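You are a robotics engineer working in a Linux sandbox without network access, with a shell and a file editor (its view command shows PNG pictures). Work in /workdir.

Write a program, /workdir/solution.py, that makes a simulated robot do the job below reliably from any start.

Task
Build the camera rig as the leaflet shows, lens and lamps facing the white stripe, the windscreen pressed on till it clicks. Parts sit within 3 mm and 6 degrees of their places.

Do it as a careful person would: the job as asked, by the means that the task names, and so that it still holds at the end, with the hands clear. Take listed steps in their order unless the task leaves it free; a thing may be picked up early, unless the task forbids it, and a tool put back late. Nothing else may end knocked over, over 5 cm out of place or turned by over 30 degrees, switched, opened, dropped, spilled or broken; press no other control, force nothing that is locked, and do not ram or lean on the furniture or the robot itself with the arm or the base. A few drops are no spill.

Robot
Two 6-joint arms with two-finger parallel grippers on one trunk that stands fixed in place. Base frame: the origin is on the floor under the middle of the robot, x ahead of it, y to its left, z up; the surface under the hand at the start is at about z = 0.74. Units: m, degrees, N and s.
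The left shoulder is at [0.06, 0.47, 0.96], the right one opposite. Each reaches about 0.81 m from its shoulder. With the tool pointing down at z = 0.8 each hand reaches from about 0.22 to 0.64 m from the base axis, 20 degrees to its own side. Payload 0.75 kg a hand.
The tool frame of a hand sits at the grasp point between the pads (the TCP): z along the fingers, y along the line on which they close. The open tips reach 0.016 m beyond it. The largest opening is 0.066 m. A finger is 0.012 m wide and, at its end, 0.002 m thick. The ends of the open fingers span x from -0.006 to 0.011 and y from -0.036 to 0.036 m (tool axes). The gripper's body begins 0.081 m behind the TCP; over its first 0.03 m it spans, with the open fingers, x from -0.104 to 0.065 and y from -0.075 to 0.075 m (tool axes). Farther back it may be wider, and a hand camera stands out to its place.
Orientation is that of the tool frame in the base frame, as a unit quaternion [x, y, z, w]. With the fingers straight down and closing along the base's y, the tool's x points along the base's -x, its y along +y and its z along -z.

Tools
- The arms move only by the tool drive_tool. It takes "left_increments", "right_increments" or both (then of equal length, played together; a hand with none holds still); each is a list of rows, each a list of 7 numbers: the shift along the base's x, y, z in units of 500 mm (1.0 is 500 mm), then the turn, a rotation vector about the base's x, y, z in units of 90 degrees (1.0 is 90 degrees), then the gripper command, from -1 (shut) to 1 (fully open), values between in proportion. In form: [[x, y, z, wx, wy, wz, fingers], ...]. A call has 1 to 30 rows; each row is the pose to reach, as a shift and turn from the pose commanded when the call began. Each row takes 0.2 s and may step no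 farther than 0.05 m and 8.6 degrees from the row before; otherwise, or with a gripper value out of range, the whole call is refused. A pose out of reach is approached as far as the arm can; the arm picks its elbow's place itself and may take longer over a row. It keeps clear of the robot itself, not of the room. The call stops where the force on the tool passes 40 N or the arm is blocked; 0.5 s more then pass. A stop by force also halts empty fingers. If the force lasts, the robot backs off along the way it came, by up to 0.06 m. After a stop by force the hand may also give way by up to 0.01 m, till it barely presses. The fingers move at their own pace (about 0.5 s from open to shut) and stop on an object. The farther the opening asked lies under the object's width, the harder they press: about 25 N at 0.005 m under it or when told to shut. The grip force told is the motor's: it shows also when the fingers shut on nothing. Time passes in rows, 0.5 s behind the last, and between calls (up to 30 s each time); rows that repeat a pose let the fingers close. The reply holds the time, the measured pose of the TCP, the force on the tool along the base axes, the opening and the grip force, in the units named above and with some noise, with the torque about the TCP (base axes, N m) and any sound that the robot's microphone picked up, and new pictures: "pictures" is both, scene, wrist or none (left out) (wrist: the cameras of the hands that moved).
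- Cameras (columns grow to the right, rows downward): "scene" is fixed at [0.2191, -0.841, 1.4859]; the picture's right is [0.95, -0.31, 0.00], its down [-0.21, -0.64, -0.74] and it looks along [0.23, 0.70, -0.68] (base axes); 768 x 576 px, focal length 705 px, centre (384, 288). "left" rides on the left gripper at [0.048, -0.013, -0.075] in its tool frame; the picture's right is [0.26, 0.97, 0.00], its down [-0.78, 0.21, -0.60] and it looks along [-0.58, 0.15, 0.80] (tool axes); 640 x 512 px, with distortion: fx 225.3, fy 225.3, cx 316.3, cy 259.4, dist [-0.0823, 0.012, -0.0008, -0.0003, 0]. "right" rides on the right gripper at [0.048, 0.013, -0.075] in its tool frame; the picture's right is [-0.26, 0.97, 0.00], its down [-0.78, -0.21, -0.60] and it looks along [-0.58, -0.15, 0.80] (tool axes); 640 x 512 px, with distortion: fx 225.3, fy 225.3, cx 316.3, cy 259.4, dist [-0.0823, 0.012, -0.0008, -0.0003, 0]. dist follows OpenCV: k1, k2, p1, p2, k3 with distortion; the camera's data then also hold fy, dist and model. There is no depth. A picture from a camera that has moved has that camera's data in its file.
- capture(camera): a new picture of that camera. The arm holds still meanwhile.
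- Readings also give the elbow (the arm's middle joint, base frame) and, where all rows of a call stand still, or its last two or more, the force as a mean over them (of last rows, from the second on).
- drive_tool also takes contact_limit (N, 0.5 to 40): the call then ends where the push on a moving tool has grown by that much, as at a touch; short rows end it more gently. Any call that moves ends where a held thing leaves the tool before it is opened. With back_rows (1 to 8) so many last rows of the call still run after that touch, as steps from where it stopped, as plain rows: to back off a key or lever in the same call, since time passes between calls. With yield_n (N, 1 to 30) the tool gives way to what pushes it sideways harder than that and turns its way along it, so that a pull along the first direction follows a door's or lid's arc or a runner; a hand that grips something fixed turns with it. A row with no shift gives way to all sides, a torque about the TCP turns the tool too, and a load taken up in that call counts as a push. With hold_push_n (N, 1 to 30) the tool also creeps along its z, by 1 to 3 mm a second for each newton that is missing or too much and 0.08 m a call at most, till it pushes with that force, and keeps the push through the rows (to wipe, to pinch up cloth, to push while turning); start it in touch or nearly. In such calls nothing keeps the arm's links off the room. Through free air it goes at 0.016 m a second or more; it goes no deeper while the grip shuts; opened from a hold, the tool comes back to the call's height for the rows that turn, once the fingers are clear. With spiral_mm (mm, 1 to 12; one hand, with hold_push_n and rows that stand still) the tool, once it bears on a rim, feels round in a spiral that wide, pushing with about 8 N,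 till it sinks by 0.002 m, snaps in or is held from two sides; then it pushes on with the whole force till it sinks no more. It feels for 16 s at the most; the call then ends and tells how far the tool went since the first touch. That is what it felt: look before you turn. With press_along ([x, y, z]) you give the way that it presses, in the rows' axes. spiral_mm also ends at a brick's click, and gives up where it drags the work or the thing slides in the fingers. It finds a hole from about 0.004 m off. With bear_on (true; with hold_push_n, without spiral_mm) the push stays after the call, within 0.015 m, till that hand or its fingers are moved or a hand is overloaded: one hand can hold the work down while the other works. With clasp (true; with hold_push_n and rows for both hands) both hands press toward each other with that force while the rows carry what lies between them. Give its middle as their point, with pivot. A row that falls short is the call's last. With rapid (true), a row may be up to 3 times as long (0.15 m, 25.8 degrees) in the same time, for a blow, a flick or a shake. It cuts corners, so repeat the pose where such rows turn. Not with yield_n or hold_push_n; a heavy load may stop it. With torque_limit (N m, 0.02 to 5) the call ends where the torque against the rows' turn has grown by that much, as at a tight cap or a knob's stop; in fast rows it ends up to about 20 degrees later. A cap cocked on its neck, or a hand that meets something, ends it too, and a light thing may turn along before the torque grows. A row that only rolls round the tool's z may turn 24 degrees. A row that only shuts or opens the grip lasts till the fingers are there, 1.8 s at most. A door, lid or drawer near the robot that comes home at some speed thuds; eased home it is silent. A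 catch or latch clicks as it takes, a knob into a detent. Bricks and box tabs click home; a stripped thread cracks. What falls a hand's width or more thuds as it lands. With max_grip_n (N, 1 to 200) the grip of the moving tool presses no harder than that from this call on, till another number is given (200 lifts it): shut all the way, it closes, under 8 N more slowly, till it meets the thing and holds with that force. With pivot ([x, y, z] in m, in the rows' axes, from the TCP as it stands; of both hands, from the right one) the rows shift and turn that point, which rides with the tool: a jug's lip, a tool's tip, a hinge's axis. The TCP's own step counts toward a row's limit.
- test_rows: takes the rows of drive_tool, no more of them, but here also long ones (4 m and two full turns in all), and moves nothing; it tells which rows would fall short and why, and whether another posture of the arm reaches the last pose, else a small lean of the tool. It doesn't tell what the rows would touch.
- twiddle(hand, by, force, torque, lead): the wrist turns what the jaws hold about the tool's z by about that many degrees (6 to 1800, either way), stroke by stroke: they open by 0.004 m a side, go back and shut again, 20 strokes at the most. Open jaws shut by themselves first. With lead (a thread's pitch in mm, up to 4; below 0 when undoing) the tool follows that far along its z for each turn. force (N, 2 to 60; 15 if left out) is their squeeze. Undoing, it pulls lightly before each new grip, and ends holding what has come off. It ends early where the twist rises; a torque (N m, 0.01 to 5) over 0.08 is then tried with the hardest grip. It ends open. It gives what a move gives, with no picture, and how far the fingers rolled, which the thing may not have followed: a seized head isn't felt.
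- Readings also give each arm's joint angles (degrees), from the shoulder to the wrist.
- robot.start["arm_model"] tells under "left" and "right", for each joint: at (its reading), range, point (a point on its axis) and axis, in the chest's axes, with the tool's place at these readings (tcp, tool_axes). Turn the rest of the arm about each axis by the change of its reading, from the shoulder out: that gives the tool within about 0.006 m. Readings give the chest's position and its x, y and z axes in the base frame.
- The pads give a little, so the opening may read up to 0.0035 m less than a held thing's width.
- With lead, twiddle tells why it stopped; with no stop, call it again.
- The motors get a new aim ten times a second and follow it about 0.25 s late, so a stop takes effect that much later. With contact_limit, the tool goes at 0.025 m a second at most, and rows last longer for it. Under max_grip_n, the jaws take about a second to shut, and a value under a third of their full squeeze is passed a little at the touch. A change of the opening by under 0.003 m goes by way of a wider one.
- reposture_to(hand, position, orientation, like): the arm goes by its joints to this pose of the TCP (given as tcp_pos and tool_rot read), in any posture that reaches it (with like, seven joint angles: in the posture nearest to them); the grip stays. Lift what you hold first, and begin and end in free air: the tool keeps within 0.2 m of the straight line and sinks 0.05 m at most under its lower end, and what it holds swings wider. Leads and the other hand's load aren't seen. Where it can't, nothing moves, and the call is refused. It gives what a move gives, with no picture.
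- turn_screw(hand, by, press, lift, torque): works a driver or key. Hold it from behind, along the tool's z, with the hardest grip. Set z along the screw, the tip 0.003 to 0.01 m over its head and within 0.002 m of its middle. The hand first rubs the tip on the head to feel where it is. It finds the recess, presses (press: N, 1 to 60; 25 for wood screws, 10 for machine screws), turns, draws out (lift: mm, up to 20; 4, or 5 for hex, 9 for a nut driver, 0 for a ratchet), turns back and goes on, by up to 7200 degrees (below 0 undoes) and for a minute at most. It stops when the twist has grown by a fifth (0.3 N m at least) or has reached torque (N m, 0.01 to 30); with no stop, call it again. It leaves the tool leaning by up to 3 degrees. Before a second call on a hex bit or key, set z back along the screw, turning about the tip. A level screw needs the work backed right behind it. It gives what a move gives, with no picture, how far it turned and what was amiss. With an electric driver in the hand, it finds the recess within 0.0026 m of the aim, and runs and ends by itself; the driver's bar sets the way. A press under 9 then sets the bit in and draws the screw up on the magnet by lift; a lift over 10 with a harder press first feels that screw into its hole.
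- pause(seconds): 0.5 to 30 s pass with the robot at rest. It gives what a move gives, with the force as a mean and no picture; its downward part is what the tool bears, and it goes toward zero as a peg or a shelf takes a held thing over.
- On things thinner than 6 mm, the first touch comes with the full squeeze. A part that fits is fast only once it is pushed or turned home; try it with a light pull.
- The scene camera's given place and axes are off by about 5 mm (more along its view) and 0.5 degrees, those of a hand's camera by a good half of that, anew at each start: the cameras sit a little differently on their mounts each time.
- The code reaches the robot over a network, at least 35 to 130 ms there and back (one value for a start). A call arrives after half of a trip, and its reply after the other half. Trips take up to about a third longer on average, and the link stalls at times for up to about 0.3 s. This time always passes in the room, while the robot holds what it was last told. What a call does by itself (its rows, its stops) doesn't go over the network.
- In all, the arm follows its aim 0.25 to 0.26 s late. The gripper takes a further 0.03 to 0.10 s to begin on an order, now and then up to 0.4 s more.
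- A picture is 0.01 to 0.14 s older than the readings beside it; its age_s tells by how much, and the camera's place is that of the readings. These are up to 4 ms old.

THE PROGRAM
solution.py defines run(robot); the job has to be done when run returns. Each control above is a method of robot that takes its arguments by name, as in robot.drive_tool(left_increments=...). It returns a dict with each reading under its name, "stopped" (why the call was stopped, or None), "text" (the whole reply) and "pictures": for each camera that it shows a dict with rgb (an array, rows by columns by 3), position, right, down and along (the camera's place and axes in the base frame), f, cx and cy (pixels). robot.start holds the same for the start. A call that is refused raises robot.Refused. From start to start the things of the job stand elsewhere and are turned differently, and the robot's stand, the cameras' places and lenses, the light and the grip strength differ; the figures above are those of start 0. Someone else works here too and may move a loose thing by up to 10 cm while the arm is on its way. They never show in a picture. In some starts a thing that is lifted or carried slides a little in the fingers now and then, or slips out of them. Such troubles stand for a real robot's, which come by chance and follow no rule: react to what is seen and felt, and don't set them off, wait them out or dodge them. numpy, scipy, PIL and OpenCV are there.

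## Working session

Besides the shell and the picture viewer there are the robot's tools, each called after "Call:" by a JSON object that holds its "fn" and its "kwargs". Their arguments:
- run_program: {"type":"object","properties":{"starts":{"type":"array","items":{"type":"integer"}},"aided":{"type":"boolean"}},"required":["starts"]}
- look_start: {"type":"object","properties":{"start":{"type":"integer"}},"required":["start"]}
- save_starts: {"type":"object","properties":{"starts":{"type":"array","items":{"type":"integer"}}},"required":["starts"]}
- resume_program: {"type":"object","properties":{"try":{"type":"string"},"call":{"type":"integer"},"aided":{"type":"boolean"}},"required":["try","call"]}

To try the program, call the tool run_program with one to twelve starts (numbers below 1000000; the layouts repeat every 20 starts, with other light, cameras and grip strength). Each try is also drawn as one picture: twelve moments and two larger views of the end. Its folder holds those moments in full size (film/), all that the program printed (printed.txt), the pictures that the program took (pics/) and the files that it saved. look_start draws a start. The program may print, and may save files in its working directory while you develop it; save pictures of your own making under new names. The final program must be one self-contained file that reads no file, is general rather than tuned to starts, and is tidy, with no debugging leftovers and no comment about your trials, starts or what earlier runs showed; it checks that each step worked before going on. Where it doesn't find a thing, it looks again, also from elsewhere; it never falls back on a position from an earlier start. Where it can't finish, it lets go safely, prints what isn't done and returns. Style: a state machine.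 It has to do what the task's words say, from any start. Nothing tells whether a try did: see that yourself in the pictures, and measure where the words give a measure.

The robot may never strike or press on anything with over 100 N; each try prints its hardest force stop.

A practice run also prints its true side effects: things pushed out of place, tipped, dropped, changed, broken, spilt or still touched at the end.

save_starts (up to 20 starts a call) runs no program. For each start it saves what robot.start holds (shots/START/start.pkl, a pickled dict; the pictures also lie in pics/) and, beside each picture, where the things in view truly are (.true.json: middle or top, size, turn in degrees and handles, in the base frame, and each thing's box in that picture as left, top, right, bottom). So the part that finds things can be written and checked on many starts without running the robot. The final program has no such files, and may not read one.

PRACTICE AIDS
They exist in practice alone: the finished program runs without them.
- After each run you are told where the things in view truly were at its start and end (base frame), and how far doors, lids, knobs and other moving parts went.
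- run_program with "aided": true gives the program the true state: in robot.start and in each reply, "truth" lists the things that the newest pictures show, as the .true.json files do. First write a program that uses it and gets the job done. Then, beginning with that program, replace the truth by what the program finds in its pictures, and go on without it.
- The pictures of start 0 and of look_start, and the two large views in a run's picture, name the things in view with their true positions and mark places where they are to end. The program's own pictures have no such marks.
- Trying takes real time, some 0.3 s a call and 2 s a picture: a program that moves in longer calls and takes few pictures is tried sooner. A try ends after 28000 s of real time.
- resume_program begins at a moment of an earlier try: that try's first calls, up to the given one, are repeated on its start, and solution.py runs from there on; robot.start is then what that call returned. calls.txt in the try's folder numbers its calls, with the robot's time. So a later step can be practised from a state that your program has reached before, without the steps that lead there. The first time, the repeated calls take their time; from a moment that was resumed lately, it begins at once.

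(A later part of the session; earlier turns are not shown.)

```bash
cd /workdir && cat src/c_view.py src/d_belief.py src/e_world.py
```

```text
# ---------------------------------------------------------------- pictures

BINS = 12           # directions of edges that are told apart
PIXEL_SIGMA = 0.45


def bin_of(normal):
    return np.round(np.arctan2(normal[..., 1], normal[..., 0]) / np.pi * BINS).astype(int) % BINS


def across(tangent):
    return unit(tangent)[..., ::-1] * [-1, 1]


def table_grid(x0, x1, y0, y1, step):
    x, y = np.meshgrid(np.arange(x0, x1, step), np.arange(y0, y1, step), indexing="ij")
    return np.stack([x, y, np.full_like(x, TABLE_Z)], -1)


class View:
    """One picture. Points are given in the camera's axes."""

    def __init__(self, picture, camera):
        self.camera, self.rgb = camera, np.asarray(picture["rgb"])
        self.f, self.centre = float(picture["f"]), (float(picture["cx"]), float(picture["cy"]))
        self.dist = [float(k) for k in picture.get("dist", np.zeros(5))]
        self.size = self.rgb.shape[1::-1]
        self.image = cv2.GaussianBlur(np.sqrt(self.rgb.astype(np.float32) + 4) * 16, (0, 0), 0.6)
        self.blind = np.pad(np.zeros(np.subtract(self.size[::-1], 6), np.uint8), 3, constant_values=1)
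        self.explained, self.maps = np.zeros_like(self.blind), {}
        self.shares = {}        # for each thing, the share of its edges that this picture has met

    def project(self, points):
        depth = np.maximum(points[..., 2], 1 * MM)
        x, y = points[..., 0] / depth, points[..., 1] / depth
        k1, k2, p1, p2 = self.dist[:4]
        r = x * x + y * y
        g = 1 + k1 * r + k2 * r * r + 2 * (p1 * y + p2 * x)
        return np.stack([(x * g + p2 * r) * self.f + self.centre[0], (y * g + p1 * r) * self.f + self.centre[1]], -1)

    def slopes(self, points):
        """The points' pixels, and how these move with the points."""
        uv = self.project(points[..., None, :] + np.r_[np.zeros((1, 3)), np.eye(3) * 1e-6])
        return uv[..., 0, :], np.swapaxes(uv[..., 1:, :] - uv[..., :1, :], -1, -2) / 1e-6

    def cells(self, uv):
        """Rows and columns of pixels, kept within the picture."""
        return tuple((uv[..., i] + 0.5).clip(0, self.size[i] - 1).astype(np.int32) for i in (1, 0))

    def sees(self, points, uv=None):
        uv = self.project(points) if uv is None else uv
        return (self.blind[self.cells(uv)] == 0) & (points[..., 2] > 20 * MM)

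    def cover(self, points, border, mask=None):
        """Marks the convex hull of points as blind, or in another mask."""
        mask = self.blind if mask is None else mask
        t = np.linspace(0, 0.5, 4)[:, None, None, None]
        points = (points[:, None] * t + points * (1 - t)).reshape(-1, 3)
        points = points[points[:, 2] > np.maximum(4 * MM, 0.3 * norm(points[:, :2]))]
        if len(points):
            hull = cv2.convexHull(self.project(points).clip(-4000, 4000).round().astype(np.int32))
            cv2.fillConvexPoly(mask, hull, 1)
            cv2.polylines(mask, [hull], True, 1, 2 * border + 1)

    def match(self, uv, normal, reach):
        """Offset along each normal to the nearest clear edge, and how clear that is."""
        span = np.ceil(reach) + 1.5
        steps = np.arange(-span, span + 0.1, 0.5)
        line = uv[:, None] + normal[:, None] * steps[:, None]
        grids = ((line + across(normal)[:, None] * side).astype(np.float32) for side in (-1.3, 0, 1.3))
        profile = sum(cv2.remap(self.image, grid, None, cv2.INTER_CUBIC, borderMode=cv2.BORDER_REPLICATE)
                      for grid in grids) / 3
        slope = np.sqrt(((profile[:, 2:] - profile[:, :-2]) ** 2).mean(2))
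        before, at, after, steps = slope[:, :-2], slope[:, 1:-1], slope[:, 2:], steps[2:-2]
        merit = ((at >= before) & (at > after)) * np.minimum(at, 30) ** 0.7 * np.exp(-0.5 * (steps / reach / 0.6) ** 2)
        best = np.arange(len(uv)), merit.argmax(1)
        before, at, after = before[best], at[best], after[best]
        offset = steps[best[1]] + 0.25 * (before - after) / np.minimum(before - 2 * at + after, -1e-6)
        found = merit[best] > 0
        return np.where(found, offset, 0), found * ((at - 1.5) / 5).clip(0, 1)

    def edge_map(self, slack):
        """For each direction, how clear an edge lies within `slack` pixels."""
        if 0 not in self.maps:
            self.maps[0] = self.find_edges()
        if slack not in self.maps:
            kernel = np.ones((2 * slack - 1,) * 2, np.uint8)
            self.maps[slack] = np.array([cv2.blur(cv2.dilate(layer, kernel), (slack // 2 * 2 + 3,) * 2)
                                         for layer in self.maps[0]])
            if slack == 1:
                self.maps[1] = np.minimum(self.maps[1], 127) * 2
        return self.maps[slack]

    def tone_map(self):
        """For each tone, how well each pixel has it. The bright, plain part of the table is the yardstick."""
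        if "tones" not in self.maps:
            rgb = cv2.GaussianBlur(self.rgb.astype(np.float32), (0, 0), 0.8) + 6
            table = apply(inv(self.camera.place()), table_grid(0.3, 0.7, -0.45, 0.45, 0.01).reshape(-1, 3))
            table = rgb[self.cells(self.project(table[self.sees(table)]))]
            table = table if len(table) > 100 else rgb[self.blind == 0][::50]
            table = table[table.std(1) < 0.12 * table.mean(1)]
            table = np.median(table[np.argsort(table.sum(1))[int(0.6 * len(table)):]], 0)
            mixing = np.array([[1 / 3, 1 / 3, 1 / 3], [1, 0, -1], [-0.5, 1, -0.5]])
            features = cv2.split(cv2.transform(np.log(rgb / table), mixing))
            self.maps["tones"] = np.array([
                255 * np.min([np.minimum(feature - low, high - feature) / soft + 0.5
                              for feature, (low, high), soft in zip(features, ranges, (0.3, 0.04, 0.04))], 0).clip(0, 1)
                for ranges in TONE_RANGES.values()], np.uint8)
        return self.maps["tones"]

    def find_edges(self):
        gx, gy = (cv2.Sobel(self.image, -1, i, 1 - i, scale=1 / 8) for i in (1, 0))
        xx, yy, xy = (cv2.transform(a * b, np.ones((1, 3)) / 3) for a, b in ((gx, gx), (gy, gy), (gx, gy)))
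        size = np.sqrt(xx + yy)
        clear = ((size - 1) / 5).clip(0, 1) * (size / (cv2.dilate(size, np.ones((3, 3), np.uint8)) + 0.1)) ** 2
        clear = (clear * (self.blind == 0) * 255).astype(np.uint8)
        angle = (cv2.phase(xx - yy, 2 * xy) / (2 * np.pi) * 256).astype(np.uint8)
        tables = np.cos((np.arange(256) / 256 - np.arange(BINS)[:, None] / BINS) * np.pi) ** 12 * 255
        return np.array([cv2.multiply(clear, cv2.LUT(angle, table.astype(np.uint8)), scale=1 / 255)
                         for table in tables])


@dataclass
class Outline:
    """Samples of a thing's edges, placed in a camera's axes, and the point that twists turn them about."""
    points: np.ndarray
    along: np.ndarray
    weights: np.ndarray
    pivot: np.ndarray

    def moved(self, twist):
        R = turn(twist[3:])
        return Outline((self.points - self.pivot) @ R.T + self.pivot + twist[:3], self.along @ R.T,
                       self.weights, self.pivot + twist[:3])

    def flow(self, view):
        """Pixels, the edges' normals there, and how the pixels move with a twist."""
        uv, G = view.slopes(self.points)
        normal = across((G @ self.along[..., None])[..., 0])
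        return uv, normal, np.concatenate([G, np.cross((self.points - self.pivot)[:, None], G)], -1)

    def doubt(self, view, covariance):
        """By how many pixels the edges may be off."""
        _, normal, J = self.flow(view)
        J = (normal[:, None] @ J)[:, 0]
        return np.sqrt(np.percentile(((J @ covariance) * J).sum(1), 80))

    def search(self, view, covariance, rng):
        """The twist that lays the samples on edges, found by drawing from ever narrower clouds."""
        values, vectors = np.linalg.eigh(covariance)
        root = vectors * np.sqrt(values.clip(0))
        doubt = self.doubt(view, covariance)
        some = rng.permutation(len(self.points))[:250]
        few = Outline(self.points[some], self.along[some], np.sqrt(self.weights[some]), self.pivot)
        uv, normal, J = few.flow(view)
        J, bins = (J @ root).reshape(-1, 6).T.astype(np.float32), bin_of(normal)
        best = np.zeros((1, 6))
        for slack, step in ((7, 7), (7, 7), (3, 3), (3, 3), (1, 1.5), (1, 0.8))[0 if doubt > 6 else 2 if doubt > 2 else 4:]:
            if len(best) == 1:
                draws = rng.normal(size=(int(np.clip(300 * doubt, 600, 4000)), 6)) * 1.3
            else:
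                spreading = np.linalg.cholesky(np.linalg.inv(J @ J.T / len(uv) / step ** 2 + 4 * np.eye(6)))
                draws = np.repeat(best, 25, 0) + rng.normal(size=(25 * len(best), 6)) @ spreading.T * 0.6
            draws = np.r_[best, draws]
            rows, columns = view.cells(uv.astype(np.float32) + (draws.astype(np.float32) @ J).reshape(-1, *uv.shape))
            merit = view.edge_map(slack)[bins, rows, columns] @ few.weights / few.weights.sum() / 255
            best = draws[np.argsort(0.004 * (draws ** 2).sum(1) - merit)[:30]]
        return root @ best[0]

    def fit(self, view, covariance, twist, reach):
        """Draws the samples onto the edges. Gives the twist, its information and pull, and the share that fits."""
        for reach in (reach, (reach + 1.5) / 2, 1.5):
            uv, normal, J = self.moved(twist).flow(view)
            J = (normal[:, None] @ J)[:, 0]
            offset, clear = view.match(uv, normal, reach)
            step = np.zeros(6)
            for _ in range(4):
                inlier = clear / (1 + ((offset - J @ step) / (0.25 + reach / 3)) ** 2) ** 2
                weighted = J.T * (inlier * self.weights / PIXEL_SIGMA ** 2)
                information, pull = weighted @ J, weighted @ offset
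                step = np.linalg.solve(np.eye(6) + covariance @ information,
                                       covariance @ (pull + information @ twist)) - twist
            twist = twist + step
        return twist, information, pull - information @ step, np.average(inlier, weights=np.sqrt(self.weights))

    def model_error(self, view):
        """Covariance of the twist that small faults of the model and of the edges' look may feign."""
        distance, ray = norm(self.pivot), unit(self.pivot)
        blur = 0.12 * MM + 0.15 * distance / view.f
        angle = blur / (norm(self.points - self.points.mean(0)).mean() + 1 * MM)
        error = np.diag(np.repeat([blur, angle], 3) ** 2)
        error[:3, :3] += np.outer(ray, ray) * (0.5 * angle * distance) ** 2
        return error


# ---------------------------------------------------------------- what is believed, and how surely

class Frame:
    """A pose relative to a parent frame, or to the base frame, with six error states in the filter."""

    def __init__(self, T, parent=None):
        self.T, self.parent, self.slot = T, parent, None

    def place(self):
        return self.T if self.parent is None else self.parent.place() @ self.T

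    def own_lever(self):
        return lever(np.eye(3) if self.parent is None else self.parent.place()[:3, :3], self.place()[:3, 3])

    def jacobian(self, states):
        """Twist about the base frame's origin per error state."""
        J = np.zeros((6, states)) if self.parent is None else self.parent.jacobian(states)
        J[:, self.slot] = self.own_lever()
        return J

    def correct(self, error):
        self.T = nudge(self.T, error)

    def rides_on(self, frame):
        return self.parent is not None and (self.parent is frame or self.parent.rides_on(frame))


class Body(Frame):
    """A thing in the room."""

    def __init__(self, kind, T, parent=None):
        super().__init__(T, parent)
        self.kind, self.shape = kind, SHAPES[kind]

    def middle(self):
        return apply(self.place(), self.shape.centre)


class Hand(Frame):
    """Where a hand truly is for a reading: the arm's foot, the joints' zeros, gains and sag, and some play."""

    PLAY = spread(0.8, 0.3)
    SIGMA = np.r_[PLAY, spread(2.0, 0.5), np.array([0.8, 1.0, 1.2, 2.0, 2.5, 2.0]) * DEG,
                  np.array([0, 0.1, 0.2, 0.8, 1.0, 0.5]) * DEG, np.full(6, 0.004)]
    MID_POSTURE = np.array([45, 15, 85, 0, 75, 0]) * DEG

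    def __init__(self, chain, q):
        super().__init__(None)
        self.chain, self.q, self.errors = chain, q, np.zeros(len(self.SIGMA))

    def joint_error(self, q):
        zero, sag, gain = self.errors[12:].reshape(3, 6)
        return zero + sag * self.chain.weight_torque(q) + gain * (q - self.MID_POSTURE)

    def foot(self):
        shoulder = pose(p=self.chain.shoulder)
        return nudge(shoulder, self.errors[6:12]) @ inv(shoulder)

    def true_pose(self, q):
        return nudge(self.foot() @ self.chain.forward(q + self.joint_error(q)), self.errors[:6])

    def reading_for(self, T):
        """The joint readings at which the hand is truly at T; NaN where that is out of reach."""
        q = self.chain.inverse(inv(self.foot()) @ nudge(T, -self.errors[:6]))
        return q - self.joint_error(q - self.errors[12:18])

    def place(self):
        if self.T is None:
            self.T = self.true_pose(self.q)
        return self.T

    def jacobian(self, states):
        at_tcp = lever(np.eye(3), self.place()[:3, 3])
        J = np.zeros((6, states))
        joints = at_tcp @ self.chain.jacobian(self.q)
        J[:, self.slot] = np.c_[at_tcp, lever(np.eye(3), self.chain.shoulder), joints,
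                                joints * self.chain.weight_torque(self.q), joints * (self.q - self.MID_POSTURE)]
        return J

    def correct(self, error):
        self.errors, self.T = self.errors + error, None


class Belief:
    """The filter over all frames."""

    def __init__(self):
        self.frames, self.P = [], np.zeros((0, 0))

    def add(self, frame, sigma):
        frame.slot = slice(len(self.P), len(self.P) + len(sigma))
        self.frames.append(frame)
        self.P = np.pad(self.P, (0, len(sigma)))
        self.loosen(frame, sigma)
        return frame

    def remove(self, frame):
        self.P = np.delete(np.delete(self.P, frame.slot, 0), frame.slot, 1)
        self.frames.remove(frame)
        start = 0
        for other in self.frames:
            other.slot = slice(start, start + other.slot.stop - other.slot.start)
            start = other.slot.stop

    def loosen(self, frame, sigma, R=np.eye(3)):
        """Adds doubt to a frame's pose, along the axes R of its parent."""
        root = np.diag(sigma)
        root[:6] = lever(R, np.zeros(3)) @ root[:6]
        self.P[frame.slot, frame.slot] += root @ root.T

    def attach(self, frame, parent):
        """Lets the frame ride on another from now on, where it is."""
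        J, place = frame.jacobian(len(self.P)), frame.place()
        frame.parent, frame.T = parent, place
        if parent is not None:
            J, frame.T = J - parent.jacobian(len(self.P)), inv(parent.place()) @ place
        rows = np.linalg.solve(frame.own_lever(), J)
        self.P[frame.slot] = rows @ self.P
        self.P[:, frame.slot] = self.P @ rows.T

    def snapshot(self, frame):
        """A frame that stays where the given one is now."""
        copy = self.add(Frame(np.eye(4), frame), np.zeros(6))
        self.attach(copy, None)
        return copy

    def move_hand(self, hand, q):
        """New readings: the play is the more renewed, the farther the joints have gone."""
        kept = np.exp(-norm(q - hand.q) / 0.6)
        play = slice(hand.slot.start, hand.slot.start + 6)
        self.P[play] *= kept
        self.P[:, play] *= kept
        self.P[play, play] += np.diag(Hand.PLAY ** 2) * (1 - kept ** 2)
        hand.errors[:6] *= kept
        hand.q, hand.T = q, None

    def relative(self, frame, other, point):
        """Twist of a frame against another per error state, about a point and in the other's axes."""
        J = frame.jacobian(len(self.P)) - other.jacobian(len(self.P))
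        return np.linalg.solve(lever(other.place()[:3, :3], point), J)

    def covariance(self, frame, other, point):
        A = self.relative(frame, other, point)
        return A @ self.P @ A.T

    def update(self, linearise, information, pull=np.zeros(6)):
        """Takes in a measured twist; linearise() gives what is left of it, and its Jacobian."""
        applied = np.zeros(len(self.P))
        for _ in range(4):
            residual, A = linearise()
            K = self.P @ A.T
            blend = np.linalg.inv(np.eye(6) + information @ A @ K)
            step = K @ blend @ (pull + information @ (residual + A @ applied)) - applied
            for frame in self.frames:
                if step[frame.slot].any():
                    frame.correct(step[frame.slot])
            applied += step
            if norm((A @ step)[3:]) < 1 * DEG:
                break
        self.P -= K @ blend @ information @ K.T
        self.P = (self.P + self.P.T) / 2

    def pin(self, frame, T, sigma, R=np.eye(3)):
        """Takes in that a frame's pose is T within sigma, along the axes R of its parent."""
        A = np.zeros((6, len(self.P)))
        A[:, frame.slot] = np.eye(6)
        root = lever(R, np.zeros(3)) / sigma
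        self.update(lambda: (gap(T, frame.T), A), root @ root.T)


# ---------------------------------------------------------------- the room, kept up to date from pictures

GOOD_FIT = 0.4      # share of a thing's edges that must be met in a picture


def tool_reading(reply, hand):
    return pose(Rotation.from_quat(reply[hand + "_tool_rot"]).as_matrix(), reply[hand + "_tcp_pos"])


def joint_reading(reply, hand, chain):
    """The joint angles, sharpened by the finer reading of the tool's place."""
    q = np.delete(reply[hand + "_joint angles"], 2) * DEG
    weights = 1 / spread(0.1, 0.1)
    J, miss = chain.jacobian(q) * weights[:, None], gap(tool_reading(reply, hand), chain.forward(q)) * weights
    return q + np.linalg.solve(J.T @ J + np.eye(6) / (0.06 * DEG) ** 2, J.T @ miss)


def camera_pose(picture):
    axes = np.array([picture["right"], picture["down"], picture["along"]]).T
    return pose(Rotation.from_matrix(axes).as_matrix(), picture["position"])


class World:
    """The hands, the cameras and the things, as far as they are known."""

    def __init__(self, start):
        self.belief, self.bodies, self.rng = Belief(), [], np.random.default_rng(0)
        self.hands, self.openings = {}, {}
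        self.cameras = {"scene": self.belief.add(Frame(camera_pose(start["pictures"]["scene"])), spread(7, 0.6))}
        for name, sign in zip(HANDS, (-1, 1)):
            chain = Chain(np.add(start["chest position"], start["arm_model"][name]["point"][1]), sign)
            hand = self.hands[name] = self.belief.add(Hand(chain, joint_reading(start, name, chain)), Hand.SIGMA)
            mount = inv(chain.forward(hand.q)) @ camera_pose(start["pictures"][name])
            self.cameras[name] = self.belief.add(Frame(mount, hand), spread(2.5, 0.35))
        self.read(start)

    def read(self, reply):
        for name, hand in self.hands.items():
            self.belief.move_hand(hand, joint_reading(reply, name, hand.chain))
            self.openings[name] = reply[name + "_width"]

    def add(self, kind, T, sigma, parent=None):
        self.bodies.append(self.belief.add(Body(kind, T, parent), sigma))
        return self.bodies[-1]

    def remove(self, body):
        self.bodies.remove(body)
        self.belief.remove(body)

    def of_kind(self, kind):
        return [body for body in self.bodies if body.kind == kind]

    def view(self, name, picture, calibrate=False):
        """The picture of a camera, with the robot's own parts marked."""
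        view = View(picture, self.cameras[name])
        if calibrate and name in HANDS:
            self.sight_fingers(view, name)
        to_camera = inv(view.camera.place())
        cube = box_corners(np.array([[-0.8] * 3, [0.8] * 3]))
        for y in np.arange(PLATFORM[0, 1], PLATFORM[1, 1] - 0.1, 0.122):
            view.cover(apply(to_camera, box_corners(PLATFORM * [1, 0, 1] + [[0, y, 0], [0, y + 0.122, 0]])), 1)
        for other, hand in self.hands.items():
            tool = to_camera @ hand.place()
            for hull in FINGER_HULLS:
                for finger in on_fingers(hull, self.openings[other]):
                    view.cover(apply(tool, finger), 4)
            elbow, wrist = hand.chain.frames(hand.q)[:2]
            links = [(hand.chain.shoulder - 0.15 * UP, hand.chain.shoulder, 0.1), (hand.chain.shoulder, elbow, 0.06)]
            if other == name:
                view.blind[int(0.92 * view.size[1]):] = 1
            else:
                links.append((elbow, wrist, 0.05))
                for sphere in HAND_SPHERES:
                    view.cover(apply(tool, sphere[:3] + cube * (sphere[3] + 8 * MM)), 2)
            for a, b, radius in links:
                view.cover(apply(to_camera, np.r_[a + cube * radius, b + cube * radius]), 2)
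        return view

    def sight_fingers(self, view, name):
        """Learns from the fingers' edges how the camera sits on its hand."""
        edges = on_fingers(FINGER_EDGES * MM, self.openings[name]).reshape(-1, 2, 3)
        along = edges[:, 1] - edges[:, 0]
        points = (edges[:, None, 0] + along[:, None] * np.linspace(0.15, 0.85, 12)[:, None]).reshape(-1, 3)
        T = inv(view.camera.T)
        points, along = apply(T, points), np.repeat(unit(along), 12, 0) @ T[:3, :3].T
        self.align(view, self.hands[name], Outline(points, along, np.full(len(points), 0.2), points.mean(0)),
                   spread(0.6, 0.8), 0.55)
        view.maps.clear()

    def hidden(self, eye, points, but=()):
        """Whether other things stand between the eye and the points."""
        hidden, middle = np.zeros(len(points), bool), points.mean(0)
        sight, size = middle - eye, norm(points - middle).max()
        for body in self.bodies:
            offset = body.middle() - eye
            nearest = np.clip(offset @ sight / (sight @ sight), 0, 1)
            if body not in but and norm(offset - sight * nearest) < body.shape.radius + size * nearest:
                T = inv(body.place())
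                hidden |= body.shape.hides(apply(T, eye), apply(T, points))
        return hidden

    def outline(self, view, shape, place, but=()):
        """The edges of a shape at a place that the view should show, or None if they are too few."""
        camera = view.camera.place()
        T = inv(camera) @ place
        if not view.sees(apply(T, shape.edges[:, 0])).any() and norm(T[:3, 3]) > 2 * shape.radius:
            return None
        points, along, weights = shape.edge_samples(inv(T)[:3, 3], 3.5 / view.f)
        keep = view.sees(apply(T, points))
        if keep.any():
            keep[keep] = ~self.hidden(camera[:3, 3], apply(place, points[keep]), but)
        if keep.sum() < 12:
            return None
        points = apply(T, points[keep])
        return Outline(points, along[keep] @ T[:3, :3].T, weights[keep], points.mean(0))

    def align(self, view, frame, outline, floor=np.zeros(6), needed=GOOD_FIT, expected=None):
        """Fits an outline that rides on the frame and, if enough of it is met, takes that in. Gives the share met."""
        centre = pose(p=outline.pivot)
        anchor = inv(frame.place()) @ view.camera.place() @ centre
        error = outline.model_error(view) + np.diag(floor ** 2)
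        covariance = self.belief.covariance(frame, view.camera, (frame.place() @ anchor)[:3, 3]) + error
        near = covariance if expected is None else np.diag(expected ** 2)
        doubt = outline.doubt(view, near)
        twist = outline.search(view, near, self.rng) if doubt > 1.3 else np.zeros(6)
        twist, information, pull, share = outline.fit(view, covariance, twist, np.clip(2 * doubt, 2, 3))
        if share >= needed:
            def linearise():
                place = frame.place() @ anchor
                return (gap(nudge(centre, twist), inv(view.camera.place()) @ place),
                        self.belief.relative(frame, view.camera, place[:3, 3]))

            cap = np.linalg.inv(np.eye(6) + information @ error)
            self.belief.update(linearise, cap @ information, cap @ pull)
        return share

    def track(self, view, body, expected=None):
        """The share of the body's edges that the view confirms, or None if it isn't in sight."""
        outline = self.outline(view, body.shape, body.place(), [body])
        if outline is not None:
            view.shares[body] = self.align(view, body, outline, expected=expected)
        return view.shares.get(body)

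    def observe(self, view, doubtful=()):
        """Takes in a picture: all things as one if the camera's place is unsure, then each by itself."""
        bodies = [body for body in self.bodies if view.shares.get(body, 0) < GOOD_FIT]
        outlines = {body: self.outline(view, body.shape, body.place(), [body]) for body in bodies}
        seen = sorted((body for body in bodies if outlines[body]), key=lambda body: -len(outlines[body].points))
        still = [body for body in seen if body not in doubtful and not body.rides_on(view.camera.parent)]
        if len(still) > 1 and len(bodies) == len(self.bodies):
            points, along, weights = (np.concatenate([getattr(outlines[body], field) for body in still])
                                      for field in ("points", "along", "weights"))
            everything = Outline(points, along, weights, points.mean(0))
            middle = apply(view.camera.place(), everything.pivot)
            if everything.doubt(view, self.belief.covariance(still[0], view.camera, middle)) > 1.3:
                self.align(view, still[0], everything, spread(1.0, 0.4), 0.3)
        for body in still + [body for body in seen if body not in still]:
            self.track(view, body)
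```

```bash
cd /workdir && cat src/f_finder.py src/g_planner.py
```

```text
# ---------------------------------------------------------------- finding things

TABLE_AREA = (0.19, 0.9, -0.64, 0.64)
GRID_STEP = 5 * MM


def likeness(views, shape, places, slack):
    """How well the views show the shape at each of the places: edges times colours, from 0 to 1."""
    edges, colours, edges_seen, colours_seen = np.zeros((4, len(places)))
    middles = places[:, :3, :3] @ shape.centre + places[:, :3, 3]
    for view in views:
        to_camera = inv(view.camera.place())
        middle = apply(to_camera, middles)
        which = np.flatnonzero(view.sees(middle) | (shape.radius > 0.2 * norm(middle)))
        if not len(which):
            continue
        T = (to_camera @ places[which]).astype(np.float32)
        eye = unit(-(middle[which, None] @ T[:, :3, :3])[:, 0])
        angles = np.c_[np.arctan2(eye[:, 1], eye[:, 0]), np.arcsin(eye[:, 2].clip(-1, 1))]
        keys, index = np.unique((angles / (15 * DEG)).round().astype(int) @ [100, 1], return_inverse=True)
        templates = [shape.template((key + 50) // 100, (key + 50) % 100 - 50) for key in keys]
        points, along, tones = (np.array(field)[index] for field in zip(*templates))
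        R = np.swapaxes(T[:, :3, :3], 1, 2)
        points, along = points.astype(np.float32) @ R + T[:, None, :3, 3], along.astype(np.float32) @ R
        uv = view.project(points)
        rows, columns = view.cells(uv)
        seen = view.sees(points, uv) * np.minimum(view.f / norm(middle[which]) / 700, 1.5)[:, None]
        n = along.shape[1]
        tangent = along[..., :2] * points[:, :n, 2:] - points[:, :n, :2] * along[..., 2:]
        bins = (bin_of(tangent) + BINS // 2) % BINS
        edges[which] += (view.edge_map(slack)[bins, rows[:, :n], columns[:, :n]] * seen[:, :n]).mean(1)
        colours[which] += (view.tone_map()[tones, rows[:, n:], columns[:, n:]] * seen[:, n:]).mean(1)
        edges_seen[which] += seen[:, :n].mean(1)
        colours_seen[which] += seen[:, n:].mean(1)
    return edges / (edges_seen + 0.15) / 255 * (colours / (colours_seen + 0.05) / 255)


def tone_grid(views, tone, grid):
    """How well the views agree that the points of a grid have a tone, where no known thing explains it."""
    total, seen = np.zeros((2,) + grid.shape[:2], np.float32)
    for view in views:
        points = apply(inv(view.camera.place()), grid).astype(np.float32)
        uv = view.project(points)
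        cells = view.cells(uv)
        sees = view.sees(points, uv) & (view.explained[cells] == 0)
        total += view.tone_map()[tone][cells] * sees / 255
        seen += sees
    return total / (seen + 0.3)


def colour_hints(views, shape, rest, grid):
    """For each point of a level grid, how well the colours there and around suit the shape, and at which yaw."""
    yaws = np.linspace(0, np.pi, int(np.pi * shape.radius / (12 * MM)), endpoint=False)
    hints, half = np.ones((len(yaws),) + grid.shape[:2], np.float32), int(shape.radius / GRID_STEP) + 5
    for tone in np.unique(shape.tones):
        spots = apply(rest, shape.spots[shape.tones == tone])
        if TONES[tone] in ("white", "pale") or norm(spots.mean(0)[:2]) > 15 * MM:
            continue
        agreement = tone_grid(views, tone, grid + UP * spots[:, 2].mean())
        for layer, yaw in zip(hints, yaws):
            inside = np.zeros((2 * half + 1,) * 2, np.float32)
            corners = (spots @ rot_z(yaw).T)[:, 1::-1] / GRID_STEP + half
            cv2.fillConvexPoly(inside, cv2.convexHull(corners.round().astype(np.int32)), 1)
            around = cv2.dilate(inside, np.ones((9, 9))) - cv2.dilate(inside, np.ones((5, 5)))
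            layer *= cv2.filter2D(agreement, -1, inside / inside.sum() - 0.8 * around / around.sum()).clip(0.01)
    return hints.max(0), yaws[hints.argmax(0)]


def strongest_apart(xy, merit, distance, count):
    """Indices of the best entries that lie a distance apart."""
    chosen, merit = [], merit.copy()
    while len(chosen) < count and merit.max() > 0:
        chosen.append(merit.argmax())
        merit[norm(xy - xy[chosen[-1]]) < distance] = 0
    return chosen


def overlaps(shape, place, bodies):
    """Whether the core of the shape would lie within one of the bodies, or the other way round."""
    def within(a, place_a, b, place_b):
        core = a.centre + np.r_[np.eye(3), -np.eye(3), np.zeros((1, 3))] * (a.bounds[1] - a.centre) * 0.6
        core = apply(inv(place_b) @ place_a, core)
        return any(((core > low) & (core < high)).all(1).any() for low, high in b.boxes)

    return any(within(shape, place, body.shape, body.place()) or within(body.shape, body.place(), shape, place)
               for body in bodies if norm(body.middle() - place[:3, 3]) < body.shape.radius + 2 * shape.radius)


def candidates(world, views, shape, rest, area, level=0.0):
    """The likeliest places of a shape that rests in a given way on a level over the table, with their likeness."""
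    rng, grid = world.rng, table_grid(*area, GRID_STEP) + UP * level
    hints, yaws = colour_hints(views, shape, rest, grid)
    for body in world.bodies:
        local = apply(inv(body.place()), grid + UP * 5 * MM)
        hints[((local > body.shape.bounds[0]) & (local < body.shape.bounds[1])).all(-1)] = 0
    hints *= (hints > 0.15 * hints.max()) * np.where(hints >= cv2.dilate(hints, np.ones((5, 5))), 1, 0.6)
    grid, yaws, reach = grid.reshape(-1, 3), yaws.ravel(), min(0.35 * shape.radius, 25 * MM)
    peaks = strongest_apart(grid, hints.ravel(), 1.5 * reach, 12)
    if not peaks:
        return []

    def places(states):
        return pose(rot_z(states[:, 2]), np.c_[states[:, :2], np.full(len(states), TABLE_Z + level)]) @ rest

    def best_of(clouds, slack, keep):
        merit = likeness(views, shape, places(clouds.reshape(-1, 3)), slack).reshape(clouds.shape[:2])
        order = np.argsort(-merit, 1)[:, :keep]
        return np.take_along_axis(clouds, order[..., None], 1), merit.max(1)

    large = shape.radius > 0.1
    scatter = rng.uniform(-1, 1, (len(peaks), 400 if shape.radius > 0.05 else 150, 3))
    clouds = np.c_[grid[peaks, :2], yaws[peaks]][:, None] + scatter * [reach, reach, 0.2 if large else np.pi / 2]
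    clouds[:, ::2, 2] += np.pi
    clouds, merit = best_of(clouds, 7 if shape.radius > 0.05 else 3, 8)
    for slack, step, count in ((3, 0.35 * reach, 8), (3, 0.2 * reach, 6), (1, 1.5 * MM, 5), (1, 0.7 * MM, 4)):
        clouds = clouds[strongest_apart(clouds[:, 0, :2], merit + 1e-6, reach, count)]
        seeds = np.concatenate([clouds, clouds[:, :2] + [0, 0, np.pi]], 1)
        scatter = rng.normal(size=(len(clouds), 100, 3)) * [step, step, 1.5 * step / shape.radius]
        clouds, merit = best_of(np.concatenate([seeds, np.repeat(seeds, 10, 1) + scatter], 1), slack, 8)
    return list(zip(merit, places(clouds[:, 0])))


def mark_explained(views, bodies):
    for view in views:
        view.explained = np.zeros_like(view.blind)
        for body in bodies:
            T = inv(view.camera.place()) @ body.place()
            for box in body.shape.boxes if body.kind != "leaflet" else ():
                view.cover(apply(T, box_corners(box)), 1, view.explained)


RESTING = spread(2.0, 2.0, 0.15, 0.1, 0.1, 3.0)     # doubt about a thing just found on a flat surface
SURE_LIKENESS = 0.3


def adopt(world, views, kind, place, sigma=RESTING, parent=None):
    """Adds a thing to the world if the views confirm its edges. Gives the body or None."""
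    body = world.add(kind, place, sigma, parent)
    outlines = [(view, world.outline(view, body.shape, body.place(), [body])) for view in views]
    outlines = sorted((pair for pair in outlines if pair[1]), key=lambda pair: -len(pair[1].points))
    trials = [outline.fit(view, np.diag(spread(1.5, 1.5) ** 2), np.zeros(6), 3)[3] for view, outline in outlines[:3]]
    if not trials or np.mean(trials) < GOOD_FIT:
        world.remove(body)
        return None
    for view, _ in outlines[:4]:
        world.track(view, body)
    return body


def find(world, views, wanted, area=TABLE_AREA, rests=slice(0, 1), level=0.0):
    """Looks for things that the world doesn't hold yet, up to the wanted number of each kind, and adds them."""
    mark_explained(views, [body for body in world.bodies if body.middle()[2] > TABLE_Z + level])
    shapes = {kind: SHAPES["plan" if kind == "leaflet" else kind] for kind in wanted if wanted[kind] > 0}
    offers = [(merit, kind, place) for kind, shape in shapes.items() for rest in shape.rests()[rests]
              for merit, place in candidates(world, views, shape, rest, area, level)]
    found = []
    for merit, kind, place in sorted(offers, key=lambda offer: -offer[0]):
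        if (merit > SURE_LIKENESS and sum(body.kind == kind for body in found) < wanted[kind]
                and not overlaps(shapes[kind], place, world.bodies)):
            upright = place[2, 2] > 0.9 and not level
            body = adopt(world, views, kind, place, RESTING if upright else spread(2.0, 2.0, 1.0, 2.0, 2.0, 3.0))
            found += [body] if body else []
    return found


def find_base(world, view):
    """Finds the base in one picture whose camera's place is only roughly known."""
    shape, camera, offers = SHAPES["base"], view.camera.place(), []
    doubt = np.diag(spread(8.0, 3.0) ** 2)
    for _, rough in sorted(candidates(world, [view], shape, shape.rests()[0], TABLE_AREA), key=lambda c: -c[0])[:3]:
        for place in (rough, rough @ pose(rot_z(np.pi))):
            for _ in range(2):
                outline = world.outline(view, shape, place)
                if outline:
                    twist = outline.fit(view, doubt, outline.search(view, doubt, world.rng), 3)[0]
                    centre = pose(p=outline.pivot)
                    place = camera @ nudge(centre, twist) @ inv(centre) @ inv(camera) @ place
            if outline and view.sees(apply(inv(camera) @ place, shape.spots)).mean() > 0.55:
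                offers.append((likeness([view], shape, place[None], 1)[0], place))
    merit, place = max(offers, key=lambda offer: offer[0], default=(0, None))
    if merit > 0.45:
        base = world.add("base", place, spread(30.0, 10.0))
        world.track(view, base, spread(1.0, 0.3))
        world.belief.pin(base, resting(base, TABLE_Z), np.where(RESTING < 0.2 * np.repeat([MM, DEG], 3), RESTING, 1))


def resting(body, level):
    """The body's place, set flat on a level in the nearest of its ways to lie."""
    place = body.place()
    up = place[2, :3] * [0, 0, 1] if body.shape.symmetry == 0 and abs(place[2, 2]) > 0.7 else place[2, :3]
    if body.shape.symmetry or abs(up[2]) > 0.7:
        up = np.where(np.abs(up) == np.abs(up).max(), np.sign(up), 0)
        depth = (box_corners(np.array(body.shape.bounds)) @ up).min()
    else:
        up, depth = unit(up * [1, 1, 0]), body.shape.bounds[0][0]
    R = turn(np.cross(place[:3, :3] @ up, UP)) @ place[:3, :3]
    R = turn(np.cross(R @ up, UP)) @ R
    return pose(R, np.r_[(body.middle() - R @ body.shape.centre)[:2], level - depth])


def take_stock(world, views):
    """Adds what is missing of the set, the large things first. Gives the kinds that are still missing."""
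    def lacking(*kinds):
        return {kind: STOCK[kind] - len(world.of_kind(kind)) for kind in kinds}

    def registered():
        return [view for view in views if max(view.shares.values(), default=0) >= GOOD_FIT]

    def observe():
        for view in views:
            world.observe(view)

    for view in views:
        if not world.of_kind("base"):
            find_base(world, view)
    observe()
    for group in (("left rack", "right rack"), ("leaflet",), ("camera", "lamp"), ("riser", "windscreen", "battery"),
                  ("holder", "microphone", "remote"), ("pole", "filter", "drive")):
        for rack in world.of_kind("left rack") + world.of_kind("right rack"):
            for kind, foot in RACK_STOCK[rack.kind]:
                seat = pose(p=np.array(foot) * MM)
                if lacking(kind)[kind] and not overlaps(SHAPES[kind], rack.place() @ seat, world.of_kind(kind)):
                    adopt(world, registered(), kind, seat, spread(0.7, 1.5), rack)
        if find(world, registered(), lacking(*group)):
            observe()
        if "leaflet" not in group and "left rack" not in group:
            find(world, registered(), lacking(*group), rests=slice(1, None))
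    return [kind for kind, count in lacking(*STOCK).items() if count > 0]


# ---------------------------------------------------------------- the leaflet's steps

@dataclass(frozen=True)
class Step:
    name: str
    kind: str
    host: str           # the step whose part takes this one, or the base
    foot: tuple         # where the part's foot ends on the host, in mm
    depth: float        # how far it slides into or over the host, in mm


def both_sides(kind, host, foot, depth):
    return [Step(f"{side} {kind}", kind, host if host == "base" else f"{side} {host}",
                 (sign * foot[0], *foot[1:]), depth) for side, sign in (("left", -1), ("right", 1))]


STEPS = [
    Step("riser", "riser", "base", (0, 0, 14), 8),
    Step("remote", "remote", "base", (85, -30, 10), 12),
    Step("camera", "camera", "riser", (0, 0, 25), 11),
    Step("drive", "drive", "camera", (-40, 0, 44), 22),
    Step("camera battery", "battery", "camera", (36, 0, 36), 30),
    Step("holder", "holder", "camera", (0, 0, 52), 14),
    Step("microphone", "microphone", "holder", (0, 0, 18), 16),
    Step("windscreen", "windscreen", "microphone", (0, 0, 38), 26),
    *both_sides("pole", "base", (135, 0, 6), 16),
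    *both_sides("lamp", "pole", (0, 0, 69), 16),
    *both_sides("battery", "lamp", (0, 5, 40), 34),
    *both_sides("filter", "lamp", (0, -11.3, 24), 50)]


# ---------------------------------------------------------------- grasps

FULL_OPENING = 0.066
PAD = np.array([4, 0, 5]) * MM      # middle of what the pads touch, in the tool's axes

# Where the pads may take a part: the axis they close along, its width there, and points (sideways, height), in mm.
GRIPS = {
    "riser": (("y", 38, [(0, 19)]), ("x", 50, [(0, 19)])),
    "remote": (("x", 28, [(0, 40), (0, 28)]),),
    "camera": (("y", 42, [(side * x, z) for side in (1, -1) for x, z in ((17, 60), (24, 55), (32, 50))]),),
    "drive": (("y", 10, [(0, 34)]), ("x", 22, [(0, 34)])),
    "battery": (("y", 15, [(0, 41)]), ("x", 33, [(0, 41)])),
    "holder": (("y", 28, [(0, 25)]),),
    "microphone": (("y", 20, [(0, 42)]),),
    "windscreen": (("y", 36, [(0, 19)]),),
    "pole": (("y", 16, [(0, 58)]),),
    "lamp": (("y", 36, [(0, 55)]),),
    "filter": (("x", 29.5, [(0, 64)]), ("y", 6, [(0, 65)]))}


@dataclass
class Grasps:
    """Poses of the tool in a part's frame, with the part's width there and a cost."""
    tools: np.ndarray
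    widths: np.ndarray
    costs: np.ndarray

    def __getitem__(self, index):
        return Grasps(self.tools[index], self.widths[index], self.costs[index])

    def costing(self, more):
        """Those that stay possible with more costs, the cheapest first."""
        costs = self.costs + more
        return Grasps(self.tools, self.widths, costs)[np.argsort(costs)[:np.isfinite(costs).sum()]]


def box_distance(points, boxes):
    return np.min([norm((np.abs(points - box.mean(0)) - (box[1] - box[0]) / 2).clip(0)) for box in boxes], 0)


@functools.lru_cache(None)
def grasps_of(kind):
    rows, shape = [], SHAPES[kind]
    for axis, width, points in GRIPS[kind]:
        plane = rot_z(np.pi / 2 * (axis == "x"))
        for rank, (x, z) in enumerate(points):
            for lean, flip, short in itertools.product(np.arange(-180, 180, 10) * DEG, (0, np.pi), (0, 3, 6)):
                R = plane @ aimed(0, lean) @ rot_z(flip)
                tool = pose(R, plane @ [x, 0, z] * MM - R @ (PAD + short * MM * UP))
                rows.append((tool, width * MM, 0.1 * short + (abs(x) / 30 if kind == "camera" else 0.5 * rank)))
    grasps = Grasps(*map(np.array, zip(*rows)))
    centres, radii = hand_spheres(grasps.widths + 4 * MM)
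    room = np.min([(box_distance(apply(backed(grasps.tools, back), centres), shape.boxes) - radii).min(1)
                   for back in (0, 8 * MM, 20 * MM)], 0)
    return grasps[room > 1.5 * MM]


def turned_alike(shape, place):
    """All poses that look like the given one."""
    count = shape.symmetry or 24
    return place[..., None, :, :] @ pose(rot_z(np.arange(count) * 2 * np.pi / count))


# ---------------------------------------------------------------- planning

AMPLE = 25 * MM         # clearances beyond this are all alike
STANDOFF = 55 * MM      # from where a grasp is looked at, along the fingers
HOVER = 25 * MM         # from where a seat is looked at, over its mouth
OPEN_BY = 14 * MM       # how much wider than a part the fingers come to it
LET_GO_BY = 7 * MM
STOP_COST = 4.0         # what a stop on the table counts against an awkward grasp
PEDESTAL = np.array([[-0.1, -0.09, -0.13], [0.09, 0.09, 0.05]])


@dataclass
class Way:
    """How a part gets to its seat, or to a stop on the table."""
    cost: float
    hand: str
    tool: np.ndarray
    width: float
    target: np.ndarray
    seats: bool


class Planner:
    def __init__(self, world):
        self.world = world
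        self.fixtures = [PLATFORM] + [PEDESTAL + hand.chain.shoulder for hand in world.hands.values()]

    def clearance(self, centres, radii, but=()):
        """For each row of spheres, its distance from the table, the robot's stand and the things."""
        points, radii = centres.reshape(-1, 3), np.broadcast_to(radii, centres.shape[:-1]).ravel()
        room = np.minimum(points[:, 2] - TABLE_Z - radii, AMPLE)
        near = points[:, 0] < 0.25
        room[near] = np.minimum(room[near], box_distance(points[near], self.fixtures) - radii[near])
        for body in self.world.bodies:
            if body not in but:
                near = norm(points - body.middle()) < radii + body.shape.radius + AMPLE
                distance = box_distance(apply(inv(body.place()), points[near]), body.shape.boxes)
                room[near] = np.minimum(room[near], distance - radii[near])
        return room.reshape(centres.shape[:-1]).min(-1)

    def arm_clearance(self, name, tools, q, openings, but=()):
        centres, radii = hand_spheres(openings)
        elbow, wrist = self.world.hands[name].chain.frames(q)[:2]
        forearm = wrist[:, None] + (elbow - wrist)[:, None] * np.array([[0.15], [0.3], [0.45], [0.6]])
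        return self.clearance(np.concatenate([apply(tools, centres), forearm], 1), np.r_[radii, [0.04] * 4], but)

    def posture_cost(self, name, tools):
        """How awkward the poses are for an arm, and their joint readings."""
        hand = self.world.hands[name]
        q = hand.reading_for(tools)
        leeway, lean = hand.chain.leeway(q), np.arccos(-tools[..., 2, 2].clip(-1, 1))
        cost = ((lean / (55 * DEG)) ** 2 + 1.5 * (1 - leeway / (25 * DEG)).clip(0) ** 2
                + 0.3 * (q[..., 5] / np.pi) ** 2 + 0.3 * (q[..., 3] / (np.pi / 2)) ** 2)
        return np.where((leeway > 0) & (lean < 75 * DEG), cost, np.inf), q

    def appraise(self, name, part, place, grasps, open_by, rise):
        """What it costs to take or leave the part at a place, for each grasp and each pose that looks alike."""
        tools = turned_alike(part.shape, place) @ grasps.tools[:, None]
        shape, widths = tools.shape[:2], np.repeat(grasps.widths, tools.shape[1])
        tools = tools.reshape(-1, 4, 4)
        opened = np.minimum(widths + open_by, FULL_OPENING)
        ways = ((tools, opened), (backed(tools, 20 * MM), opened), (backed(tools, STANDOFF), opened),
                (shifted(tools, rise / 2 * UP), widths), (shifted(tools, rise * UP), widths))
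        cost, room = self.posture_cost(name, tools)[0], np.full(len(tools), AMPLE)
        for poses, openings in ways:
            live = np.flatnonzero(np.isfinite(cost))
            posture, q = self.posture_cost(name, poses[live])
            cost[live] = np.maximum(cost[live], posture)
            room[live] = np.minimum(room[live], self.arm_clearance(name, poses[live], q, openings[live], [part]))
            cost[~(room > 0.8 * MM)] = np.inf
        return (cost + 2 * (1 - room / (8 * MM)).clip(0) ** 2).reshape(shape)

    def at_seat(self, name, part, seat, grasps, step):
        """The cost of seating, which grows where the hand's camera looks along the part or up at it."""
        eye = (grasps.tools @ self.world.cameras[name].T)[:, :3, 3]
        slant = np.arctan2(norm(eye[:, :2]), eye[:, 2])
        blind = 2 * (1 - slant / (22 * DEG)).clip(0) + ((slant - 55 * DEG) / (20 * DEG)).clip(0)
        return self.appraise(name, part, seat, grasps, LET_GO_BY, step.depth * MM + HOVER) + blind[:, None]

    def pick(self, part, seat, step):
        """The best way to take up a part, with its further way in view; None if there is none."""
        grasps, starts = grasps_of(part.kind), {}
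        for name in HANDS:
            costs = self.appraise(name, part, part.place(), grasps, OPEN_BY, 50 * MM)
            alike = turned_alike(part.shape, np.eye(4))[costs.argmin(1)]
            starts[name] = Grasps(alike @ grasps.tools, grasps.widths, grasps.costs).costing(costs.min(1))
        return self.onward(part, starts, seat, step)

    def onward(self, part, starts, seat, step):
        """The best way for a part in one of the given grasps: to its seat, or else to a stop on the table."""
        ways = []
        for name, grasps in starts.items():
            if len(grasps.costs):
                costs = self.at_seat(name, part, seat, grasps, step) + grasps.costs[:, None]
                g, k = np.unravel_index(costs.argmin(), costs.shape)
                ways.append(Way(costs[g, k], name, grasps.tools[g], grasps.widths[g],
                                turned_alike(part.shape, seat)[k], True))
        least = min((grasps.costs[0] for grasps in starts.values() if len(grasps.costs)), default=np.inf)
        if min((way.cost for way in ways), default=np.inf) > least + STOP_COST + 2:
            ways += self.stops(part, starts, seat, step)
        return min((way for way in ways if np.isfinite(way.cost)), key=lambda way: way.cost, default=None)

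    def free_spots(self, part):
        """Roomy points of the table, within the ground that the things stand on."""
        ground = np.concatenate([apply(body.place(), box_corners(np.array(body.shape.bounds)))[:, :2]
                                 for body in self.world.bodies if body.kind != "leaflet" and body.parent is None])
        spots = table_grid(0.27, 0.64, -0.42, 0.43, 0.03).reshape(-1, 3)
        planes = ConvexHull(ground).equations
        spots = spots[(spots[:, :2] @ planes[:, :2].T + planes[:, 2]).max(1) < -0.02]
        room = np.min([box_distance(apply(inv(body.place()), spots + 15 * MM * UP), [np.array(body.shape.bounds)])
                       for body in self.world.bodies if body is not part], 0)
        return spots[room > norm(np.diff(part.shape.bounds, axis=0)[0, :2]) / 2 + 22 * MM]

    def stops(self, part, starts, seat, step):
        """Ways by a stop on the table, from where the part can be taken anew."""
        grasps, spots = grasps_of(part.kind), self.free_spots(part)
        ends = {name: grasps.costing(self.at_seat(name, part, seat, grasps, step).min(1)) for name in HANDS}
        yaws = np.arange(0, 360 / (part.shape.symmetry or 360), 20) * DEG
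        for rests in (part.shape.rests()[:1], part.shape.rests()[1:-1]):
            places = (pose(rot_z(yaws), spots[:, None])[:, :, None] @ np.array(rests)).reshape(-1, 4, 4)
            ways = self.best_stops(part, places, starts, ends)
            if ways:
                return ways
        return []

    def best_stops(self, part, places, starts, ends):
        def rough(name, grasps):
            _, distinct = np.unique(grasps.tools[:, :3, :3].reshape(-1, 9).round(2), axis=0, return_index=True)
            grasps = grasps[np.sort(distinct)[:14]]
            tools = turned_alike(part.shape, places)[:, None] @ grasps.tools[:, None]
            return (self.posture_cost(name, tools)[0].min(2) + grasps.costs).min(1, initial=np.inf)

        guess = sum(np.minimum(*(rough(name, side[name]) if name in side else np.inf for name in HANDS))
                    for side in (starts, ends))
        guess, ways = guess + 0.3 * self.world.rng.random(len(guess)), []
        for place in places[np.argsort(guess)[:min(np.isfinite(guess).sum(), 40)]]:
            onward = min((self.appraise(name, part, place, grasps[:60], OPEN_BY, 50 * MM)
                          + grasps.costs[:60, None]).min(initial=np.inf) for name, grasps in ends.items())
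            for name, grasps in starts.items():
                costs = self.appraise(name, part, place, grasps[:60], LET_GO_BY, HOVER) + grasps.costs[:60, None]
                if np.isfinite(costs).any() and np.isfinite(onward):
                    g, k = np.unravel_index(costs.argmin(), costs.shape)
                    ways.append(Way(costs[g, k] + onward + STOP_COST, name, grasps.tools[g], grasps.widths[g],
                                    turned_alike(part.shape, place)[k], False))
            if len(ways) >= 8:
                break
        return ways

    def route(self, name, goal, opening, held=None):
        """Joint waypoints from where the arm is to the goal that keep clear of everything; None if there are none."""
        hand = self.world.hands[name]

        def room(q):
            tools = hand.true_pose(q)
            arm = self.arm_clearance(name, tools, q, opening, [held])
            if held is None:
                return arm
            corners = np.concatenate([box_corners(box) for box in held.shape.boxes])
            corners = np.r_[corners, (corners[:, None] + corners).reshape(-1, 3)[::3] / 2]
            return np.minimum(arm, self.clearance(apply(tools @ held.T, corners), 0, [held]))

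        def raised(q, height):
            up = hand.reading_for(shifted(hand.true_pose(q), height * UP))
            return up if hand.chain.leeway(up) > 0 else q - [0, height / 0.5, 0, 0, 0, 0]

        ends, best = room(np.array([hand.q, goal])), (1 * MM, None)
        for lift_a, lift_b in sorted(itertools.product((0, 0.04, 0.09, 0.15, 0.22), repeat=2), key=sum):
            points = [hand.q] + [raised(hand.q, lift_a)] * (lift_a > 0) + [raised(goal, lift_b)] * (lift_b > 0) + [goal]
            q = resample(hand.chain, points, 0.25)
            tcp = hand.chain.forward(q)[:, :3, 3]
            excused = np.maximum(AMPLE - ends[0] - 0.3 * norm(tcp - tcp[0]), AMPLE - ends[1] - 0.3 * norm(tcp - tcp[-1]))
            least = (room(q) + excused.clip(0)).min()
            if least > best[0]:
                best = least, points[1:]
            if least > 0.75 * AMPLE:
                break
        return best[1]


def resample(chain, points, pace):
    """Joint vectors along the waypoints, so close that each step is at most `pace` of what a row may take."""
    path = [points[0]]
        fine = np.linspace(a, b, 41)
        T = chain.forward(fine)
        angles = Rotation.from_matrix(T[1:, :3, :3] @ np.swapaxes(T[:-1, :3, :3], 1, 2)).magnitude()
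        steps = np.maximum(norm(np.diff(T[:, :3, 3], axis=0)) / 0.05, angles / (8.6 * DEG))
        length = np.r_[0, np.cumsum(np.maximum(steps, np.abs(b - a).max() / 40 / (12 * DEG)) + 1e-9)]
        marks = np.linspace(0, length[-1], int(np.ceil(length[-1] / pace)) + 1)[1:]
        path += list(a + np.outer(np.interp(marks, length, np.linspace(0, 1, 41)), b - a))
```

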